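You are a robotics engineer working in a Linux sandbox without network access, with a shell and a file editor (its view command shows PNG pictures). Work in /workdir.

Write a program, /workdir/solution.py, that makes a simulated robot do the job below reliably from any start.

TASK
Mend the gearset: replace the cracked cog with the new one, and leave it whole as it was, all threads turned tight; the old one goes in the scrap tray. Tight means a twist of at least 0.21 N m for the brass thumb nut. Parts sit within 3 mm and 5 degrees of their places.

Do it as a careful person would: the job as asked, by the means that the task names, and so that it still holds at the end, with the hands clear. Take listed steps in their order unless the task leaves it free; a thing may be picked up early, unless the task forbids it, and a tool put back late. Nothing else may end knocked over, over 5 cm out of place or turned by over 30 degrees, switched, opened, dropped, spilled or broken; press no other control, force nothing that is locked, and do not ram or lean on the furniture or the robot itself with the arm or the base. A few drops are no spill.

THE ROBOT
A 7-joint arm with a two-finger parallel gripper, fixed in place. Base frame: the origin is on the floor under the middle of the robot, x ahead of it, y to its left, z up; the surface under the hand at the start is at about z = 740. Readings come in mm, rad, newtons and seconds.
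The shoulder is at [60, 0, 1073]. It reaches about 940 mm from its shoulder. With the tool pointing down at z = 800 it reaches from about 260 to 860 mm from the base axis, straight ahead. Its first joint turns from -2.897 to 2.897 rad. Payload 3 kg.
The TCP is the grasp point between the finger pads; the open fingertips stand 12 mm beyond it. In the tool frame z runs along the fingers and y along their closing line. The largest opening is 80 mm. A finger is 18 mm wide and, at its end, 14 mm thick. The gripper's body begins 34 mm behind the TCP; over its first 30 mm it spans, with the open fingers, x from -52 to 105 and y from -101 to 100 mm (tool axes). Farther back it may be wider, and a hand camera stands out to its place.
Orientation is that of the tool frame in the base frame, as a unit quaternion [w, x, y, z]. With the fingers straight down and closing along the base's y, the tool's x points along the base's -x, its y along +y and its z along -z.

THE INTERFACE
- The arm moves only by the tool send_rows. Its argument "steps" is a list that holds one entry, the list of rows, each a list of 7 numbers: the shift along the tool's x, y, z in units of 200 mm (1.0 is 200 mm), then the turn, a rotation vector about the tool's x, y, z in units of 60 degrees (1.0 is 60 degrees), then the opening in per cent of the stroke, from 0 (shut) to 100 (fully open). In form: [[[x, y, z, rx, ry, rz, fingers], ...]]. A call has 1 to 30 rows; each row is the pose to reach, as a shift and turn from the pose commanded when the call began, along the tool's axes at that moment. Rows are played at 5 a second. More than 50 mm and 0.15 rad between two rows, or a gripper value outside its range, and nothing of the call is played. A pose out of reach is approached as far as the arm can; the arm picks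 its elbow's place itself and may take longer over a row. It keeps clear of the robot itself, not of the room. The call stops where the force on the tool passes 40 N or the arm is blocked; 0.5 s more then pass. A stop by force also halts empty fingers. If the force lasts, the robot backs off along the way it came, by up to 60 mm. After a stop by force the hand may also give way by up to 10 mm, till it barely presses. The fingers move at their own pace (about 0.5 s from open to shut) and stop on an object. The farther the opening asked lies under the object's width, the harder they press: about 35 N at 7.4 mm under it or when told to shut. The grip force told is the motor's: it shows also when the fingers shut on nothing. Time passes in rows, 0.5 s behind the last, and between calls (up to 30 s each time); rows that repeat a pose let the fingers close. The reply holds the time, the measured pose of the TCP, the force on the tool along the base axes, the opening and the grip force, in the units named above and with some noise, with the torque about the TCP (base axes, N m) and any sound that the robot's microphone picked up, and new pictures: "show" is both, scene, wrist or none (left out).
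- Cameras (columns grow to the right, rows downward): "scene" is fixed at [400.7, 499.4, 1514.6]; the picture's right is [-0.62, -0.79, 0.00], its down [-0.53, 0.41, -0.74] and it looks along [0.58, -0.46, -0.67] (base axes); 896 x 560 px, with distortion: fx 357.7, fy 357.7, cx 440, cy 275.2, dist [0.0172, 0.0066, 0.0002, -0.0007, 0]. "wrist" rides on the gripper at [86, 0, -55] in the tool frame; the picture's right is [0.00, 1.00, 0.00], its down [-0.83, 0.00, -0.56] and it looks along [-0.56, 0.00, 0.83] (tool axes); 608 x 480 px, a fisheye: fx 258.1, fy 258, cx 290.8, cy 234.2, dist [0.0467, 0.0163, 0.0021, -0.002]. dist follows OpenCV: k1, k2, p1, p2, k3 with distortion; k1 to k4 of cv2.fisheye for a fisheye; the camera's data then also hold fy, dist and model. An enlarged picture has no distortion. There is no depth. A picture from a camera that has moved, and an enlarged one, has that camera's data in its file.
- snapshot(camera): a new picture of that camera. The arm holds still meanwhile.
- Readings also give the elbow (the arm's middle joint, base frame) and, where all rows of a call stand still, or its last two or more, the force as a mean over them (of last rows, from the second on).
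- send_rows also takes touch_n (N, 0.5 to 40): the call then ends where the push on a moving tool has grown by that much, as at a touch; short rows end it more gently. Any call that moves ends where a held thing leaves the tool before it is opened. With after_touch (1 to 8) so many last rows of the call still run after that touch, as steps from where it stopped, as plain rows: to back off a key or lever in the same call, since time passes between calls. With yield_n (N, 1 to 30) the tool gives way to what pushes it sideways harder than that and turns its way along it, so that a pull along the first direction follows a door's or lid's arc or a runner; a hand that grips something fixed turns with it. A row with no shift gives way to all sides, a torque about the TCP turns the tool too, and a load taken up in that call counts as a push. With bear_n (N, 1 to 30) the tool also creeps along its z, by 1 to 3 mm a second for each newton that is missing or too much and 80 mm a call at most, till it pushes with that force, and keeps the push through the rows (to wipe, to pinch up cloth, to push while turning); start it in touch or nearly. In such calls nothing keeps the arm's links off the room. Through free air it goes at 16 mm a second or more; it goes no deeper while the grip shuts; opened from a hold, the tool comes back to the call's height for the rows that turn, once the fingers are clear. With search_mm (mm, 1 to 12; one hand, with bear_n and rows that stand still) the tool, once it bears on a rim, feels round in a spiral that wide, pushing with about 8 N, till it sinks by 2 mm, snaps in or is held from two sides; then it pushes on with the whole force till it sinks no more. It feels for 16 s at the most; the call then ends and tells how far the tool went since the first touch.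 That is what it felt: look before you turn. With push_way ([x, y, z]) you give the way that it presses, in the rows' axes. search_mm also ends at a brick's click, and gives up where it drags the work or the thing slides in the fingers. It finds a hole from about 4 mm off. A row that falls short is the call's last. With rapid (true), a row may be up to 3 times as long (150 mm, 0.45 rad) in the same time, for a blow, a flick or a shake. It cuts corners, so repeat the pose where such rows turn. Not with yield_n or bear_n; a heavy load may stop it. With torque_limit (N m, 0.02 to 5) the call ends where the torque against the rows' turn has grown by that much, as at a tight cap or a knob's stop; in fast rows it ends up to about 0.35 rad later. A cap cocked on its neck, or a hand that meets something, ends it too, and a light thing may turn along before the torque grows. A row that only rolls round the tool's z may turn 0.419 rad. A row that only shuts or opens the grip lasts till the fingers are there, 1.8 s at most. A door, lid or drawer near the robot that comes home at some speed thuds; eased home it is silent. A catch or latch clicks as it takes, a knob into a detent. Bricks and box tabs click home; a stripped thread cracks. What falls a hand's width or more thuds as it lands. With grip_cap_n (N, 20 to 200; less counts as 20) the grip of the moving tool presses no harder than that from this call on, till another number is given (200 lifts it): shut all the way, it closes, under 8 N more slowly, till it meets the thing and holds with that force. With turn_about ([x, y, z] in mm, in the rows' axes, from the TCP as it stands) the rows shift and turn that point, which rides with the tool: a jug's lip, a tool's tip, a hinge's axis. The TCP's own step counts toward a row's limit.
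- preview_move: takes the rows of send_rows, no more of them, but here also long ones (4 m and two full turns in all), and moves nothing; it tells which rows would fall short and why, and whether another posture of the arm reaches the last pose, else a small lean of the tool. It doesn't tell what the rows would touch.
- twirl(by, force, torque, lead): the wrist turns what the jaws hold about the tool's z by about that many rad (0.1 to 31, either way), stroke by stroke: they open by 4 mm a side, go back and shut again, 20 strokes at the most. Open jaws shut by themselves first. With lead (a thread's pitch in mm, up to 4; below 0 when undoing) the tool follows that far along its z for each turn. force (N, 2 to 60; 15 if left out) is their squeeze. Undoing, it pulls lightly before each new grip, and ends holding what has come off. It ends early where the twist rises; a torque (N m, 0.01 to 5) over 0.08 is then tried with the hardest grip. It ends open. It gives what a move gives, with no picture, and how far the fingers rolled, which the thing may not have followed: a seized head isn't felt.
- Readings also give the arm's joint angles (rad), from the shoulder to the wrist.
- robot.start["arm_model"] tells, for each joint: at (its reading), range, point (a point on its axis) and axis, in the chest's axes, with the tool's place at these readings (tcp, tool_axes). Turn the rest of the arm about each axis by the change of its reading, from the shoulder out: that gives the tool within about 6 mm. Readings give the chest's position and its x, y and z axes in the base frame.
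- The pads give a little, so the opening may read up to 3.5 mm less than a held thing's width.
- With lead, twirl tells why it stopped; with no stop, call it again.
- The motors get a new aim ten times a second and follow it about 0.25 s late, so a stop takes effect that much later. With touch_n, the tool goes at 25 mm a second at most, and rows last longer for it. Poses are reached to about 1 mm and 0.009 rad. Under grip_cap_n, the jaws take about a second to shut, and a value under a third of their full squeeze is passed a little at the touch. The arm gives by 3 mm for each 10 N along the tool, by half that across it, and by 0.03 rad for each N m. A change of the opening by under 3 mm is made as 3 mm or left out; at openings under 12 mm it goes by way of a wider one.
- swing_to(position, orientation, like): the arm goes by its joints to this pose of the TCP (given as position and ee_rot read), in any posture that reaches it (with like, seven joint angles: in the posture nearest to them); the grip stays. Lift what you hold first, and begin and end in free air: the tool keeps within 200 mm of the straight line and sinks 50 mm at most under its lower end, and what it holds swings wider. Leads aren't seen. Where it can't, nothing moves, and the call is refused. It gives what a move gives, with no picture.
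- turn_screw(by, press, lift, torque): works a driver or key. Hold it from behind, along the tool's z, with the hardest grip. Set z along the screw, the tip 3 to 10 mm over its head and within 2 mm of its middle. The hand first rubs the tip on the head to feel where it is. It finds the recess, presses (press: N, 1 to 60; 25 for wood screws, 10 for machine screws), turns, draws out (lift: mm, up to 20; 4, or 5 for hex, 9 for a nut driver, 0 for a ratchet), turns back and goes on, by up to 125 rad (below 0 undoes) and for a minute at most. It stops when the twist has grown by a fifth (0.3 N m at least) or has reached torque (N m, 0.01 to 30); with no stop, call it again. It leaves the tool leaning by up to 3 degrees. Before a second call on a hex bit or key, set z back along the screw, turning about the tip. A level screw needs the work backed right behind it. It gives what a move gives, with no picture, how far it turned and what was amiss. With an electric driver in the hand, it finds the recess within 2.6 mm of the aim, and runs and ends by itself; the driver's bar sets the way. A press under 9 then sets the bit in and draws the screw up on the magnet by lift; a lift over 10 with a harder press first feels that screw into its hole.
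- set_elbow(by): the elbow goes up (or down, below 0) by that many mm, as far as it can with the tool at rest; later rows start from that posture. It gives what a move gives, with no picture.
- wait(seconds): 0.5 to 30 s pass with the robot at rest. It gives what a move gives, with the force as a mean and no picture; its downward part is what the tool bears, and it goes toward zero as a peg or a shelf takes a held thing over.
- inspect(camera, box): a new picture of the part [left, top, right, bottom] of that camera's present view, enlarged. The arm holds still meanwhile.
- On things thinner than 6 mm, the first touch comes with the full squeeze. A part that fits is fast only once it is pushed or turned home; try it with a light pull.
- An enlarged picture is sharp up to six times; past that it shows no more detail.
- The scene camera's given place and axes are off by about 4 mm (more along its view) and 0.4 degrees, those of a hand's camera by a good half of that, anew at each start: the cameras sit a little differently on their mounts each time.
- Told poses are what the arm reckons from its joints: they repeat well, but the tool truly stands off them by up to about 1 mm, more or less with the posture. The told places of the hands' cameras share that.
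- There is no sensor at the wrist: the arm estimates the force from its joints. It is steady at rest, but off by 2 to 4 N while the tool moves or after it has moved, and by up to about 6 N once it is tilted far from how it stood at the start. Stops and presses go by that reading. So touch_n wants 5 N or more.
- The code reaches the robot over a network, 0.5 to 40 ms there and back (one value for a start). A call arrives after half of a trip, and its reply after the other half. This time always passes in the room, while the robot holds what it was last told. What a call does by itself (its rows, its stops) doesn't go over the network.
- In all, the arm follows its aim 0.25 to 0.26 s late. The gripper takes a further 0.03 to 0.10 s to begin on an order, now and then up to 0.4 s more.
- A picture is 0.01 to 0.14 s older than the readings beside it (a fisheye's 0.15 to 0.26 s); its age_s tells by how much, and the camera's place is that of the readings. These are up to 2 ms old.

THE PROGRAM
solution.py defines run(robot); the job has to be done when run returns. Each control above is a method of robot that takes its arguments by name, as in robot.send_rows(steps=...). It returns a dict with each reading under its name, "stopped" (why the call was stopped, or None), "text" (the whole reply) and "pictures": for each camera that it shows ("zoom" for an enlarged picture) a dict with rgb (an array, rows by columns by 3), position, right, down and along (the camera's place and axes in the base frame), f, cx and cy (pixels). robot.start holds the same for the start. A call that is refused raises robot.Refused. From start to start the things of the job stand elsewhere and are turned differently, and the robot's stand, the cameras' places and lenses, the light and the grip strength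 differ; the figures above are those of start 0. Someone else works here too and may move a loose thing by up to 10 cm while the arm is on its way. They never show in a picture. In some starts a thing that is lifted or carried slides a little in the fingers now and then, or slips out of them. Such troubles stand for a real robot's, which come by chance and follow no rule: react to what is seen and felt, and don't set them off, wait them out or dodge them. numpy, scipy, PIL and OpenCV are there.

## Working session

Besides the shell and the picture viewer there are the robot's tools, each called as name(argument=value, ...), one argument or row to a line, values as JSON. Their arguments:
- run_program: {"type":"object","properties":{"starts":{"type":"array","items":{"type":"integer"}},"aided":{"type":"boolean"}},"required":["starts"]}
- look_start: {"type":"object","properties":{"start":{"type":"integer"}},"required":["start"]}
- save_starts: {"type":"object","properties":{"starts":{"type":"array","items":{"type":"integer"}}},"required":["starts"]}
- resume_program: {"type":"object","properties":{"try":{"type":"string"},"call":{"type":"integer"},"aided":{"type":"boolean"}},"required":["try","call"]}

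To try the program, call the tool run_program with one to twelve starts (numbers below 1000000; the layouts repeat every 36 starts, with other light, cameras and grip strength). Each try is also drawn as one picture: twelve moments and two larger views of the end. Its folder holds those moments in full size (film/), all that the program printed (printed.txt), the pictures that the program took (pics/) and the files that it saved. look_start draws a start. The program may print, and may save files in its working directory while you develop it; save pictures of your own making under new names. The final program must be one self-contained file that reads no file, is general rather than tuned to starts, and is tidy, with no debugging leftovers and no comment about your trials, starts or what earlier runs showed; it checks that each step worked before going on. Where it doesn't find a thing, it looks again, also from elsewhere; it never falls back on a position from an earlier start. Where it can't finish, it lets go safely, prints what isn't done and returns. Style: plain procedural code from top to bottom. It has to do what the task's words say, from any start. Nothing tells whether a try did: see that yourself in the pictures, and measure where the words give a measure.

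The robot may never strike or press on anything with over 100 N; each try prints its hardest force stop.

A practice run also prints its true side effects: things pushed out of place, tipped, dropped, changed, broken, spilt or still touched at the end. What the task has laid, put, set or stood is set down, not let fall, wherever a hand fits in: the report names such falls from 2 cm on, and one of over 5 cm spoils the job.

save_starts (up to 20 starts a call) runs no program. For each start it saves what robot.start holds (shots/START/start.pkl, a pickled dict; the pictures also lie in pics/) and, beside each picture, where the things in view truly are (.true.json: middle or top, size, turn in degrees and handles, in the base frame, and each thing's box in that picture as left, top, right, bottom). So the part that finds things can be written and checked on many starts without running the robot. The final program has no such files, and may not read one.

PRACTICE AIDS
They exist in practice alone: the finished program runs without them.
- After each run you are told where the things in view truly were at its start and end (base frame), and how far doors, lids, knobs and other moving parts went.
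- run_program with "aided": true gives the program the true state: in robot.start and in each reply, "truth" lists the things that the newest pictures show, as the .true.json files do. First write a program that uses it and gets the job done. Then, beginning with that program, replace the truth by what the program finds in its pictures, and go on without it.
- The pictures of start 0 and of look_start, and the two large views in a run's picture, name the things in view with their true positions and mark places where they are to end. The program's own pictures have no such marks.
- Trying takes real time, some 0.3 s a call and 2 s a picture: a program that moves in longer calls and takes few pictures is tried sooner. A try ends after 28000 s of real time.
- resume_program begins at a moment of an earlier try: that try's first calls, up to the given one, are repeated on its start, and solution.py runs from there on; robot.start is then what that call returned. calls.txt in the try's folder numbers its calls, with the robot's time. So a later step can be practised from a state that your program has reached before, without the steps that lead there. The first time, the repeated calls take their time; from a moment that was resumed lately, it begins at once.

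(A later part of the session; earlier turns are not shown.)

```bash
cd /workdir; ls runs | tail; cut -c1-220 runs/018_start1/log.txt | head -120
```

```text
015_start1
015_start17
015_start27
015_start3
015_start8
015_start9
016_start0
017_start1
018_start1
018_start8
#1 t1 survey>find_gearset 2  [ 405.8  282.1 1090.1    0.    -0.    -0. ] F [1.5 0.2 0. ] Mz-0.17 w79.9 
#2 t4 survey>find_gearset 9  [ 682.2  142.4 1089.8    0.    -0.1   12.9] F [ 0.5  1.2 -0.3] Mz-0.08 w79.9 
#4 snapshot
#5 t6 survey>overview 2  [ 682.7  142.7 1089.9    0.    -0.2   12.9] F [1.  1.4 0.2] Mz-0.16 w79.9 
#6 t6 survey>overview 2  [ 684.2  141.9 1090.1   -0.     0.3   12.9] F [ 0.2  2.  -0.2] Mz-0.15 w79.9 
#8 snapshot
#9 t12 survey>overview 22  [ 586.5  338.9 1090.2   -0.1    0.1  164.7] F [ 2.1  0.3 -0.3] Mz-0.15 w79.9 
#10 t15 survey>overview 9  [ 551.7  410.7 1090.     0.1    0.   219.9] F [ 2.5  1.1 -0.9] Mz0.12 w79.9 
#12 snapshot
#13 t18 survey>overview 9  [ 684.4  142.4 1091.1   -0.3   -0.3  193.1] F [1.5 0.8 0.9] Mz-0.04 w79.9 
#15 snapshot
#16 t22 survey>overview 9  [ 679.4 -156.9 1088.8    0.2    0.1  165.5] F [ 1.3 -0.1  0. ] Mz0.11 w79.9 
#18 snapshot
#19 t27 survey>travel 16  [684.3 142.4 884.2  -0.1  -0.1 179.9] F [ 1.4  0.1 -0.1] Mz0.02 w79.9 
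#21 snapshot
#22 t32 survey>travel 16  [685.3  38.6 905.3   0.2   0.2  90.2] F [ 2.5  0.7 -1. ] Mz-0.11 w79.9 
#24 snapshot
#25 t36 survey>travel 16  [684.2 142.5 929.5   0.    0.1  -0.1] F [ 1.6 -0.9  0. ] Mz-0.04 w79.9 
#27 snapshot
#28 t41 survey>travel 15  [684.7 245.9 905.2   0.1  -0.1 -83.5] F [2.5 0.4 0.9] Mz0.03 w79.9 
#30 snapshot
    cal [685.6 144.7] -90.01 [ 1.4  1.  -1.6] [-0.32, 0.03, 0.03] 19
    fit KNOB x4 [685.6 144.7 815. ] tilt0/0 yaw-90.3 a=0.95 1.5s err[ 0.6 -0.3  0. ] dyaw-0.3 tilt0
    fit TRAY x4 [704.4 -60.  743.1] tilt0/0 yaw-95.8 a=0.95 1.0s err[1.4 0.  3.1] dyaw0.2 tilt0
    fit TRAY x4 [704.4 -60.  743.2] tilt0/0 yaw-95.7 a=0.94 1.0s err[1.4 0.  3.2] dyaw0.3 tilt0
    fit COG x4 [777.3 356.8 737.8] tilt0/0 yaw-90.0 a=0.76 1.0s err[ 1.3 -0.2 -2.2] dyaw-6.0 tilt0
#31 t52 reach_for>travel 11  [686.  248.6 859.4  -0.2   0.2 -40. ] F [ 1.4  0.2 -0.2] Mz0.05 w43.9 
#32 t53 unscrew>reach_for 2  [685.7 249.4 839.4  -0.   -0.4 -40. ] F [ 1.1 -0.3  0.6] Mz-0.01 w43.9 
#33 t56 reach_for>lower 12 {'touch_n': 7} [685.5 248.3 810.1  -0.2   0.2 -40. ] F [ 1.5 -1.2  0.7] Mz-0.07 w43.9 
#34 t93 unscrew>twirl twirl {'by': -9, 'lead': -1.25, 'force': 45} [685.6 247.9 811.5  -0.3   0.4 115.8] F [ 1.8 -0.6  0.1] Mz0.08 w43.9  fingers rolled: -9.006
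#35 t94 unscrew>twirl 2  [685.2 248.9 810.9  -0.2  -0.  115.8] F [ 2.  -0.4  0.2] Mz0.15 w43.9 
#36 t143 unscrew>twirl twirl {'by': -9, 'lead': -1.25, 'force': 45} [685.3 249.1 812.    0.4   0.1  91.8] F [ 2.5 -0.6  0.1] Mz-0.12 w43.9  fingers rolled: -9.006
#37 t144 unscrew>twirl 2  [685.6 248.  809.8  -0.1  -0.1  91.8] F [ 2.5 -0.8  0.8] Mz0.02 w43.9 
#38 t192 unscrew>twirl twirl {'by': -9, 'lead': -1.25, 'force': 45} [685.2 248.8 812.1   0.3  -0.2  68.1] F [ 1.2 -0.5 -0.6] Mz-0.03 w42.8  fingers rolled: -9.006
#39 t193 unscrew>twirl 2  [685.3 248.9 810.4   0.3  -0.2  68.1] F [ 1.5 -0.5 -0.4] Mz0.08 w42.8 
#40 t230 unscrew>twirl twirl {'by': -9, 'lead': -1.25, 'force': 45} [685.  248.5 812.9  -0.3  -0.7 223.7] F [ 0.4  0.8 -1.9] Mz-0.09 w43.9  fingers rolled: -9.006
#41 t231 unscrew>twirl 2  [685.2 248.7 809.9   0.   -0.1 223.7] F [ 1.2 -0.8 -0.3] Mz0.01 w43.9 
#42 t268 unscrew>twirl twirl {'by': -9, 'lead': -1.25, 'force': 45} [685.4 248.6 810.9   0.1  -0.1  87.2] F [ 0.7 -0.4 -0.5] Mz-0.03 w43.6 it turns too hard, or the strokes slip, at about 0.66 N m fingers rolled: -3.543
#43 t269 unscrew>twirl 2  [685.3 248.6 809.8   0.1  -0.1  87.2] F [ 1.2  0.4 -0.1] Mz0.05 w43.6 
#44 t326 unscrew>twirl twirl {'by': -9, 'lead': -1.25, 'force': 45} [684.7 247.6 812.7  -0.    0.3  60.3] F [ 1.7 -0.1  0.6] Mz-0.08 w44.6  fingers rolled: -9.006
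#45 t326 unscrew>twirl 2  [685.5 249.  810.3  -0.    0.3  60.3] F [3.2 0.8 0.2] Mz-0.09 w41.4 
#46 t339 unscrew>twirl twirl {'by': -9, 'lead': -1.25, 'force': 45} [680.7 254.5 810.2  -0.1   0.1 126. ] F [ 1.5 -1.   1.1] Mz-0.28 w28.1 g41 the force on the tool passed its limit at 40 N (the readings are from after t
#47 t365 unscrew>twirl twirl {'by': -9, 'lead': -1.25, 'force': 45} [681.6 243.7 815.1  -0.2   0.1 238. ] F [ 1.9  0.9 -2.1] Mz-0.29 w28.4 g41 it has come off its thread and is still held fingers rolled: -2.985
#48 t366 hold>set_fingers 1  [681.6 243.7 815.1  -0.2   0.1 238. ] F [ 1.7  0.9 -2.2] Mz-0.29 w28.4 g41 
#49 t368 stand_on_table>unscrew 7 {'touch_n': 12} [681.6 243.8 836.   -0.2   0.1 238. ] F [ 1.6 -0.1 -2.4] Mz-0.35 w28.4 g41 
#50 t372 hover_over>travel 17  [668.8 360.9 789.4   0.2  -0.1 151. ] F [ 2.9 -0.7 -3. ] Mz-0.07 w28.4 g41 
#52 snapshot
    fit NUT/held x1 [ 0.1 -0.  12.5] tilt180/-178 yaw58.0 a=0.87 0.3s err[-5.2  2.9 -4.4] dyaw3.5 tilt0 TRUE[ 6.  -0.   0.1]
#53 t374 park>set_down 2  [670.4 360.5 774.3  -0.3   0.2 151. ] F [ 2.2 -0.4 -1.3] Mz0.01 w28.4 g41 
#54 t377 set_down>lower 13 {'touch_n': 6} [669.9 361.1 752.7   0.1  -0.1 150.6] F [ 2.4 -0.5  0.2] Mz-0.10 w28.4 g41 stopped in row 12: the force on the tool changed by as much as was asked; the commanded po
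#55 t378 let_go>set_fingers 1  [669.9 361.  752.7   0.1  -0.1 150.6] F [ 2.  -0.7 -0.2] Mz-0.14 w42.5 
#56 t379 set_down>let_go 3  [669.5 360.2 802.4   0.1  -0.1 150.6] F [ 1.9  0.4 -0.7] Mz-0.13 w42.5 
#58 snapshot
    fit NUT x1 [675.9 357.9 740. ] tilt0/0 yaw-90.5 a=0.98 0.7s err[ 0.9 -0.1  0. ] dyaw0.5 tilt0
    fit NUT x1 [675.9 357.9 740. ] tilt0/0 yaw-90.5 a=0.98 0.7s err[ 0.9 -0.1  0. ] dyaw0.5 tilt0
#59 t385 reach_for>travel 15  [676.3 357.5 805.3  -0.1  -0.  229.3] F [ 1.3  0.8 -0.6] Mz-0.02 w45.4 
#61 snapshot
    fit NUT x1 [676.1 358.  740. ] tilt0/0 yaw-90.7 a=0.98 0.7s err[ 1.1 -0.   0. ] dyaw0.3 tilt0
#62 t388 take>reach_for 2  [675.4 359.  783.5  -0.1  -0.  229.2] F [ 3.9  0.5 -1.3] Mz0.10 w45.4 
#63 t391 reach_for>lower 12 {'touch_n': 7} [676.2 358.  755.1   0.3   0.1 229.8] F [ 2.3  0.2 -0.2] Mz0.01 w45.4 
#64 t392 hold>set_fingers 1  [676.2 358.  755.1   0.3   0.1 229.8] F [ 2.1 -0.1 -0.1] Mz0.01 w28.4 g41 
#65 t393 take>lift 4  [675.9 358.1 774.2   0.3   0.1 229.8] F [ 1.1  0.2 -1.6] Mz-0.17 w28.4 g41 
#66 t398 travel 22  [671.6 360.3 840.5  -0.2  -0.   98.7] F [ 2.   0.6 -1.4] Mz-0.07 w28.4 g41 
#67 t400 travel 5  [669.3 360.7 840.7   0.    0.2  78.1] F [2.3 1.4 0.2] Mz-0.05 w28.4 g41 
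#68 t402 <module> 9  [668.2 360.  810.8 -35.4   7.6  77.5] F [ 0.9  0.4 -0.8] Mz-0.14 w28.4 g41 
FAILED the arm fell short of its aim: None
```

```bash
cd /workdir; cat src/p1.py src/p2.py
```

```text
"""Mend the planetary gearset: swap its cracked cog for the new one and close it again.

Lengths are in mm and angles in degrees. A pose is a 4x4 matrix. The gearset's frame has its
origin on the floor under the sun shaft, x along the two studs and one cog on its -y side.
"""
from itertools import combinations
from types import SimpleNamespace

import cv2
import numpy as np
from scipy.ndimage import binary_fill_holes, distance_transform_edt
from scipy.optimize import least_squares
from scipy.spatial.transform import Rotation

TABLE = 740.0
PLATE = TABLE + 14
GEAR_TOP = TABLE + 30
GUARD_SEAT = TABLE + 50
NUT_SEAT = TABLE + 55
KNOB_SEAT = TABLE + 75
SHAFT_TOP = TABLE + 91
SCREWS = np.array([[109.8 * i, 79.9 * j, PLATE + 1.6] for i in (-1, 1) for j in (-1, 1)])
STUDS = np.array([[-104.0, 0.0], [104.0, 0.0]])
PINS = 44 * np.array([[np.cos(a), np.sin(a)] for a in np.radians([-90, 30, 150])])
STUD_TOP = TABLE + 65
PIN_TOP = TABLE + 45
PITCH = 1.25
TIGHT = 0.35


class Trouble(Exception):
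    """A step did not work out, and may be tried again."""


class Stuck(Exception):
    """The job cannot go on."""


# ---------------------------------------------------------------- geometry

def spin(degrees, axis=(0, 0, 1)):
    return Rotation.from_rotvec(np.radians(degrees) * np.asarray(axis, float)).as_matrix()


def pose(position, rotation=np.eye(3)):
    matrix = np.eye(4)
    matrix[:3, :3], matrix[:3, 3] = rotation, position
    return matrix


def offset(change):
    """The pose made of three shifts and a rotation vector."""
    return pose(change[:3], Rotation.from_rotvec(np.radians(change[3:])).as_matrix())


def upright(xy, z, yaw):
    return pose([xy[0], xy[1], z], spin(yaw))


def turned(frame, degrees, axis=(0, 0, 1)):
    return frame @ pose([0, 0, 0], spin(degrees, axis))


def yaw_of(frame):
    return heading(frame[:2, 0])


def tilt_of(frame):
    return np.degrees(np.arccos(np.clip(frame[2, 2], -1, 1)))


def apart(frame, other):
    return np.linalg.norm(frame[:2, 3] - other[:2, 3])


def placed(frame, points):
    return np.asarray(points, float) @ frame[:3, :3].T + frame[:3, 3]


def heading(vector):
    return np.degrees(np.arctan2(vector[1], vector[0]))


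def wrapped(angle, period=360):
    return (angle + period / 2) % period - period / 2


def circle(radius, z, count, middle=(0, 0)):
    a = np.linspace(0, 2 * np.pi, count, endpoint=False)
    return np.c_[middle[0] + radius * np.cos(a), middle[1] + radius * np.sin(a), np.full(count, z)]


# ---------------------------------------------------------------- cameras

def make_view(picture, mount=np.eye(4), tool=None, width=None):
    """A picture with its camera's pose, corrected by the mount, and the hand as it then stood."""
    axes = np.array([picture["right"], picture["down"], picture["along"]], float).T
    told = pose(picture["position"], Rotation.from_matrix(axes).as_matrix())
    return SimpleNamespace(picture=picture, rgb=picture["rgb"], told=told, pose=told @ mount, tool=tool, width=width)


def lens_curve(picture):
    """Angles off the optical axis and the image radii, in focal lengths, that they fall on."""
    k = picture["dist"]
    if picture.get("model") == "fisheye":
        angle = np.linspace(0, 1.5, 600)
        return angle, angle * np.polyval([k[3], k[2], k[1], k[0], 1], angle ** 2)
    angle = np.linspace(0, 1.1, 600)
    return angle, np.tan(angle) * np.polyval([k[4], k[1], k[0], 1], np.tan(angle) ** 2)


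def project(view, points):
    p = view.picture
    x, y, z = np.moveaxis(placed(np.linalg.inv(view.pose), points), -1, 0)
    off = np.maximum(np.hypot(x, y), 1e-9)
    scale = np.interp(np.arctan2(off, z), *lens_curve(p)) / off
    return np.stack([p["cx"] + p["f"] * x * scale, p["cy"] + p["fy"] * y * scale], -1)


def rays(view, pixels):
    p = view.picture
    x, y = (pixels[..., 0] - p["cx"]) / p["f"], (pixels[..., 1] - p["cy"]) / p["fy"]
    off = np.maximum(np.hypot(x, y), 1e-9)
    angle = np.interp(off, *lens_curve(p)[::-1])
    return np.stack([x / off * np.sin(angle), y / off * np.sin(angle), np.cos(angle)], -1) @ view.pose[:3, :3].T


def on_level(view, pixels, z):
    way = rays(view, np.asarray(pixels, float))
    return view.pose[:3, 3] + way * ((z - view.pose[2, 3]) / np.minimum(way[..., 2:], -1e-3))


def sample(view, image, points):
    """The image's values where the points show; zero outside it."""
    at = project(view, points).astype(np.float32)
    rows = at.reshape(-1, at.shape[-2], 2)
    return cv2.remap(image, rows, None, cv2.INTER_LINEAR).reshape(at.shape[:-1] + image.shape[2:])


def level_grid(half_x, half_y, step, z):
    x, y = np.meshgrid(np.arange(-half_x, half_x + step / 2, step), np.arange(-half_y, half_y + step / 2, step))
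    return np.stack([x, y, np.full(x.shape, z)], -1)


def grey(view):
    return view.rgb.astype(np.float32).mean(2)


def colour_mask(view, colour, faint=False):
    """The pixels of a colour, out to where it has faded to half its strength."""
    r, g, b = np.moveaxis(cv2.GaussianBlur(view.rgb.astype(np.float32), (0, 0), 0.6), -1, 0)
    if colour == "red":
        strength = r - g
        mask = (strength > 0.22 * r + 5) & (np.abs(g - b) < 0.5 * strength)
    elif colour == "teal":
        strength = np.minimum(g, 1.15 * b) - r
        mask = (strength > (0.14 if faint else 0.27) * g + 4) & (b < 1.7 * g)
    else:
        strength = np.minimum(r, g) - b
        mask = (strength > 0.27 * r + 4) & (r > 0.9 * g)
    core = mask & (strength > 0.55 * cv2.dilate(strength * mask, np.ones((7, 7), np.uint8)))
    return mask & (cv2.morphologyEx(core.astype(np.uint8), cv2.MORPH_CLOSE, np.ones((5, 5), np.uint8)) > 0)


def dark_marks(view, size):
    """How much darker than its surroundings each pixel is, as a share of them."""
    image = cv2.GaussianBlur(grey(view), (0, 0), 0.7)
    around = cv2.morphologyEx(image, cv2.MORPH_CLOSE, np.ones((size, size), np.uint8))
    return (around - image) / (around + 20)


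def blobs(view, mask, z):
    """The middle and width of each patch of the mask, taken to be at height z."""
    count, _, stats, middles = cv2.connectedComponentsWithStats(mask.astype(np.uint8))
    found = []
    for i in range(1, count):
        if stats[i, cv2.CC_STAT_AREA] < 25:
            continue
        middle = on_level(view, middles[i], z)
        a, b, c = rays(view, middles[i] + np.array([[0, 0], [1, 0], [0, 1]]))
        area = stats[i, cv2.CC_STAT_AREA] * np.linalg.norm(np.cross(b - a, c - a))
        width = 2 * np.sqrt(area / np.pi) * np.linalg.norm(middle - view.pose[:3, 3])
        found.append((middle, width))
    return found


# ---------------------------------------------------------------- finding the gearset

def spot_gearset(view):
    """The gearset's rough pose: a red knob in a dark ring, between two nuts, over three cogs."""
    light = grey(view)
    teal, brass = (cv2.blur(colour_mask(view, c).astype(np.float32), (3, 3)) for c in ("teal", "brass"))
    dots = cv2.dilate(dark_marks(view, 7), np.ones((5, 5), np.uint8))
    nuts = np.vstack([circle(9, NUT_SEAT + 12, 8, stud) for stud in STUDS])
    cogs = np.vstack([circle(14, GEAR_TOP + 2, 8, pin) for pin in PINS])
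    corners = np.vstack([circle(12, PLATE, 8, screw) for screw in SCREWS])
    best, best_score = None, 1.3
    for middle, width in blobs(view, colour_mask(view, "red"), SHAFT_TOP - 7):
        if not 35 < width < 70:
            continue
        frames = [upright(middle, 0, yaw) for yaw in range(360)]

        def seen(image, points):
            return sample(view, image, np.array([placed(frame, points) for frame in frames]))

        ring = np.median(seen(light, circle(76, GEAR_TOP, 24)))
        plate = np.median(seen(light, corners), 1)
        score = (1 - (ring + 1) / (plate + 1) + seen(brass, nuts).mean(1) + seen(teal, cogs).mean(1)
                 + 2 * np.minimum(seen(dots, SCREWS), 0.25).mean(1))
        score = np.convolve(np.tile(score, 3), np.ones(5) / 5, "same")[360:720]
        if score.max() > best_score:
            best, best_score = frames[score.argmax()], score.max()
    return best


def gearset_marks(view, gearset, reach):
    """The base's screws and the shaft's top, each as its place in the gearset and its pixel."""
    marks = []
    for screw in SCREWS:
        grid = placed(gearset, screw + level_grid(reach + 8, reach + 8, 0.25, 0))
        patch = sample(view, grey(view), grid)
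        dot = cv2.GaussianBlur(patch, (0, 0), 4)[32:-32, 32:-32]
        around = cv2.GaussianBlur(patch, (0, 0), 12)[32:-32, 32:-32]
        depth = (around - dot) / (np.median(patch) + 1)
        if patch.min() > 0 and depth.max() > 0.1 and np.median(patch) > 110:
            at = np.unravel_index(depth.argmax(), depth.shape)
            marks.append((screw, project(view, grid[32:-32, 32:-32][at])))
    top = np.array([0, 0, SHAFT_TOP - 1.3])
    for middle, width in blobs(view, colour_mask(view, "brass"), top[2]):
        if 8 < width < 15 and np.linalg.norm(middle - placed(gearset, top)) < reach:
            marks.append((top, project(view, middle)))
    return marks


def calibrate(views, gearset):
    """Fit the gearset's pose and the hand camera's true seat to marks seen from several sides.
    Gives both, and the number of marks that agree with them."""
    x = np.r_[gearset[:2, 3], yaw_of(gearset), np.zeros(6)]

    def misses(x):
        frame, out = upright(x, 0, x[2]), []
        for view, seen in zip(views, marks):
            view.pose = view.told @ offset(x[3:])
            out += [(on_level(view, pixel, place[2]) - placed(frame, place))[:2] for place, pixel in seen]
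        return np.r_[np.ravel(out), x[3:] * [0.1, 0.1, 0.05, 0.8, 0.8, 0.8]]

    for reach, loss in ((11, "soft_l1"), (4, "cauchy")):
        marks = [gearset_marks(view, gearset, reach) for view in views]
        x = least_squares(misses, x, loss=loss, f_scale=0.5).x
        gearset, miss = upright(x, 0, x[2]), misses(x)[:-6]
    return gearset, offset(x[3:]), np.sum(np.linalg.norm(miss.reshape(-1, 2), axis=1) < 1)


# ---------------------------------------------------------------- the leaflet and the free table

LEAFLET_MARKS = (("red", [[152, 142, 0], [-100, 78, 0], [102, 48, 0], [192, 176, 0]]), ("teal", [[-151, 141, 0]]))
LEAFLET_SHEET = pose([0, 0, TABLE], spin(60, (1, 0, 0)))


def spot_leaflet(views, gearset):
    """The pose of the foot of the leaflet that stands by the gearset, from its coloured marks."""
    shifts = level_grid(140, 100, 4, 0).reshape(-1, 1, 3) + [0, 195, 0]
    images = [[cv2.GaussianBlur(colour_mask(view, colour).astype(np.float32), (0, 0), 2.5)
               for colour, _ in LEAFLET_MARKS] for view in views]
    best, best_score = None, 4.0
    for side in (gearset, turned(gearset, 180)):
        for yaw in range(-12, 13, 2):
            sheet = upright((0, 0), 0, yaw) @ LEAFLET_SHEET
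            seen = [np.hstack([sample(view, image, placed(side, placed(sheet, marks) + shifts))
                               for image, (_, marks) in zip(masks, LEAFLET_MARKS)])
                    for view, masks in zip(views, images)]
            score = np.sqrt(np.sum(seen, 0)).sum(1)
            if score.max() > best_score:
                best, best_score = side @ pose(shifts[score.argmax(), 0], spin(yaw)), score.max()
    return best


def behind_leaflet(leaflet, eye, points):
    """Whether the leaflet stands between the eye and each point."""
    if leaflet is None:
        return np.zeros(np.shape(points)[:-1], bool)
    into = np.linalg.inv(leaflet @ LEAFLET_SHEET)
    eye, points = placed(into, eye), placed(into, points)
    share = eye[2] / (eye[2] - points[..., 2:] + 1e-9)
    x, y, _ = np.moveaxis(eye + (points - eye) * share, -1, 0)
    return (share[..., 0] > 0) & (share[..., 0] < 1) & (np.abs(x) < 220) & (np.abs(y - 150) < 165)


def behind_hand(view, way):
    """Whether the gripper's own body or fingers hide what lies along each ray."""
    eye, way = placed(np.linalg.inv(view.tool), view.pose[:3, 3]), way @ view.tool[:3, :3]
    hidden = way[..., 2] < -0.4 * way[..., 0]
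    for face in (11, 0, -11):
        reach = (face - eye[0]) / np.minimum(way[..., 0], -1e-6)
        side, z = np.abs(eye[1] + reach * way[..., 1]) - view.width / 2, eye[2] + reach * way[..., 2]
        hidden |= (side > -1.5) & (side < 19 + np.maximum(0, 10 - z) * 0.7) & (z < 14.5)
    return hidden


def free_table(views, gearset, leaflet):
    """Places on the table round the gearset, and how much bare top lies round each."""
    step = 8
    local = level_grid(600, 520, step, TABLE)
    grid = placed(gearset, local)
    near = (np.abs(local[..., 0]) < 260) & (np.abs(local[..., 1]) < 200)
    on_plate = (np.abs(local[..., 0]) < 135) & (np.abs(local[..., 1]) < 105)
    bare = np.zeros(near.shape, bool)
    for view in views:
        eye = view.pose[:3, 3]
        colour = sample(view, cv2.blur(view.rgb.astype(np.float32), (3, 3)), grid)
        shown = (colour.min(2) > 20) & ~behind_hand(view, grid - eye) & ~behind_leaflet(leaflet, eye, grid)
        if (shown & near & ~on_plate).sum() < 100:
            continue
        shade = np.log(colour + 5) - np.log(np.median(colour[shown & near & ~on_plate], 0) + 5)
        light = shade.mean(2)
        edge = cv2.morphologyEx(shade, cv2.MORPH_GRADIENT, np.ones((3, 3), np.uint8)).max(2) > 0.1
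        plain = shown & ~on_plate & ~edge & (np.ptp(shade, axis=2) < 0.11) & (light > -0.45) & (light < 0.25)
        _, labels = cv2.connectedComponents(plain.astype(np.uint8), connectivity=4)
        bare |= plain & np.isin(labels, labels[plain & near])
    if leaflet is not None:
        x, y, _ = np.moveaxis(placed(np.linalg.inv(leaflet), grid), -1, 0)
        bare &= (np.abs(x) > 215) | (np.abs(y - 95) > 105)
    return grid.reshape(-1, 3), step * distance_transform_edt(np.pad(bare, 1))[1:-1, 1:-1].ravel()


# ---------------------------------------------------------------- the parts' outlines

def disc(radius):
    return lambda x, y: np.hypot(x, y) - radius


def lobed(tip, root, count, crest, foot):
    def outline(x, y):
        phase = np.abs(wrapped(np.arctan2(y, x) * count / (2 * np.pi), 1))
        return np.hypot(x, y) - np.interp(phase, [crest, foot], [tip, root])
    return outline


def oblong(half_x, half_y):
    return lambda x, y: np.maximum(np.abs(x) - half_x, np.abs(y) - half_y)


def make_kind(colour, tiers, period, grips=(), half=None):
    """A kind of part. Its frame lies in the middle of its underside, and each tier is (from z, to z,
    radius, outline). It looks the same again after a turn by the period. A grip is (width, z); the
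    first is for the standing part and the last for the lying one."""
    radius, height = max(tier[2] for tier in tiers), tiers[-1][1]
    return SimpleNamespace(colour=colour, tiers=tiers, period=period, grips=grips, radius=radius, height=height,
                           half=half or (radius, radius), span=np.hypot(radius, height / 2))


TEETH = (0.5, 15.8, 24, lobed(24, 18.6, 18, 0.08, 0.3))
COG = make_kind("teal", [TEETH, (16, 31.5, 12, disc(12))], 20, [(23.3, 30), (47, 14.5)])
SUN = make_kind("brass", [TEETH, (16, 36, 13, disc(13)), (36, 61, 9.5, disc(9.5)), (61, 77, 6, disc(6))], 20)
KNOB = make_kind("red", [(0.2, 15.7, 26, lobed(26, 24.1, 10, 0.1, 0.45))], 36, [(49.5, 13.5)])
NUT = make_kind("brass", [(0, 5, 9.5, disc(9.5)), (5, 15.7, 14.5, lobed(14.5, 13, 12, 0.03, 0.35))], 30, [(28.5, 14.5)])
GUARD = make_kind("teal", [(5, 22.7, 19, disc(19))], 180, [(37.7, 20)], half=(120, 88))
TRAY = make_kind("red", [(0, 30, 78, oblong(58.5, 48.5))], 180, half=(60, 50))


def lowest(kind, where):
    """The height of the part's lowest point."""
    rims = [(z, radius) for low, high, radius, _ in kind.tiers for z in (low, high)]
    rims += [(0, kind.half[1])] if kind is GUARD else []
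    return where[2, 3] + min(z * where[2, 2] - radius * np.hypot(*where[2, :2]) for z, radius in rims)


def outline_gap(kind, where, eye, way):
    """How far each ray passes outside the part; below zero where it meets it."""
    eye, way = placed(np.linalg.inv(where), eye), way @ where[:3, :3]
    climb = np.copysign(np.maximum(np.abs(way[:, 2]), 1e-6), way[:, 2])
    nearest = way @ ([0, 0, kind.height / 2] - eye)
    gaps = []
    for low, high, _, outline in kind.tiers:
        ends = np.clip((np.array([[low], [high]]) - eye[2]) / climb, nearest - kind.span - 5, nearest + kind.span + 5)
        reach = np.linspace(*ends, 9)
        gaps.append(outline(eye[0] + reach * way[:, 0], eye[1] + reach * way[:, 1]).min(0))
    return np.min(gaps, 0)


def pixel_rays(view):
    return rays(view, np.moveaxis(np.indices(view.rgb.shape[:2])[::-1], 0, -1))


def own_colour(kind, view, others, faint=False):
    """Where the view shows the kind's colour, and where other known parts account for that."""
    mask = colour_mask(view, kind.colour, faint)
    way = pixel_rays(view)[mask]
    taken = np.zeros_like(mask)
    for other in others:
        if other.kind.colour == kind.colour:
            taken[mask] |= outline_gap(other.kind, other.pose, view.pose[:3, 3], way) < 2.5
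    return mask, taken


def part_pixels(kind, view, where, others, held):
    """The rays round a part that tell something about it, and whether each shows its colour."""
    mask, taken = own_colour(kind, view, others, faint=True)
    way = pixel_rays(view)
    middle = placed(where, [0, 0, kind.height / 2]) - view.pose[:3, 3]
    telling = (np.linalg.norm(np.cross(way, middle), axis=2) < kind.span + 12) & (way @ middle > 0)
    telling &= cv2.erode(view.rgb.max(2), np.ones((3, 3), np.uint8)) > 3
    if not held:
        telling &= ~taken & ~behind_hand(view, way)
    elif kind is COG:
        hub = SimpleNamespace(**{**vars(COG), "tiers": COG.tiers[1:]})
        telling[telling] = (~behind_hand(view, way[telling])
                            | (outline_gap(hub, where, view.pose[:3, 3], way[telling]) < -1))
    if kind is NUT:
        telling &= mask | (view.rgb[..., :2].min(2) < 248)
    if kind is TRAY or kind.colour == "teal":
        in_front = colour_mask(view, "teal" if kind is TRAY else "brass")
        telling &= cv2.dilate(in_front.astype(np.uint8), np.ones((7, 7), np.uint8)) == 0
    keep = np.random.default_rng(0).permutation(int(telling.sum()))[:9000]
    return view.pose[:3, 3], way[telling][keep], binary_fill_holes(mask)[telling][keep]


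def fit_part(kind, views, guess, freedom, others=(), held=False):
    """Move a part's outline onto its colour in the views. The freedom says how far it may have
    shifted along and tipped about the base's axes, and turned about its own.
    Gives its pose and the share of it that agrees with the views."""
    freedom = np.array(freedom, float)
    steps = np.eye(6)[freedom > 0] * [0.2, 0.2, 0.2, 0.6, 0.6, 0.6]
    middle = pose(placed(guess, [0, 0, kind.height / 2]))
    pixels = [part_pixels(kind, view, guess, others, held) for view in views]
    colour = np.concatenate([shown for _, _, shown in pixels])
    if colour.sum() < 30:
        return guess, 0.0

    def moved(x):
        return turned(middle @ offset(np.r_[x[:5], 0]) @ np.linalg.inv(middle) @ guess, x[5])

    def gaps(x, some):
        return np.concatenate([outline_gap(kind, moved(x), eye, way[use]) for (eye, way, _), use in zip(pixels, some)])

    x, every = np.zeros(6), [np.ones(len(way), bool) for _, way, _ in pixels]
    for soft in (4.0, 2.0, 1.0, 0.6):
        if freedom[5] >= kind.period / 2 and soft > 1:
            turns = [np.r_[x[:5], turn * kind.period] for turn in np.linspace(-0.5, 0.5, 12, endpoint=False)]
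            x = min(turns, key=lambda x: np.sum((gaps(x, every) < 0) != colour))
        edge = [np.abs(outline_gap(kind, moved(x), eye, way)) < 4 * soft for eye, way, _ in pixels]
        shown = colour[np.concatenate(edge)]

        def misfit(x):
            return np.r_[0.25 - 0.25 * np.tanh(gaps(x, edge) / soft) - 0.5 * shown, x / np.maximum(freedom, 1e-3)]

        for _ in range(3):
            miss = misfit(x)
            slopes = np.stack([misfit(x + step / 2) - misfit(x - step / 2) for step in steps], 1)
            x = x - np.linalg.lstsq(slopes, miss, rcond=None)[0] @ steps
    gap = gaps(x, every)
    return moved(x), np.sum((gap < 0) & colour) / max(np.sum((gap < 0) | (colour & (gap < 5))), 1)


def turn_guard_to_ears(view, where):
    """Turn the guard's pose till the faint edges of its two clear ears fit the view."""
    arc = np.radians(np.linspace(-75, 75, 9))
    flank = np.linspace([90, 20.8], [106, 16.7], 10)
    out = np.vstack([[[0.25, 0.97]] * 10, [[0.25, -0.97]] * 10, np.c_[np.cos(arc), np.sin(arc)]])
    edge = np.vstack([flank, flank * [1, -1], STUDS[1] + 16.7 * out[20:]])
    light = np.log(cv2.GaussianBlur(grey(view), (0, 0), 0.8) + 10)
    light[behind_hand(view, pixel_rays(view)) | (view.rgb.max(2) < 20)] = np.nan
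    frames = [where @ pose([0, 0, 2.5], spin(turn)) for turn in np.arange(-90, 90, 0.1)]

    def along(ring):
        ring = np.c_[np.vstack([ring, -ring]), np.zeros(2 * len(ring))]
        return sample(view, light, np.array([placed(frame, ring) for frame in frames]))

    step = np.nan_to_num(along(edge + 1.5 * out) - along(edge - 1.5 * out))
    score = np.where(step < -0.12, 0.04, np.clip(step, -0.05, 0.08)).mean(1)
    top = np.roll(score, 900 - score.argmax())[880:921]
    weight = np.maximum(top - 0.6 * top.max(), 1e-9)
    turn = 0.1 * (score.argmax() + weight @ np.arange(-20, 21) / weight.sum()) - 90
    return turned(where, turn), score.max() > 0.022
```

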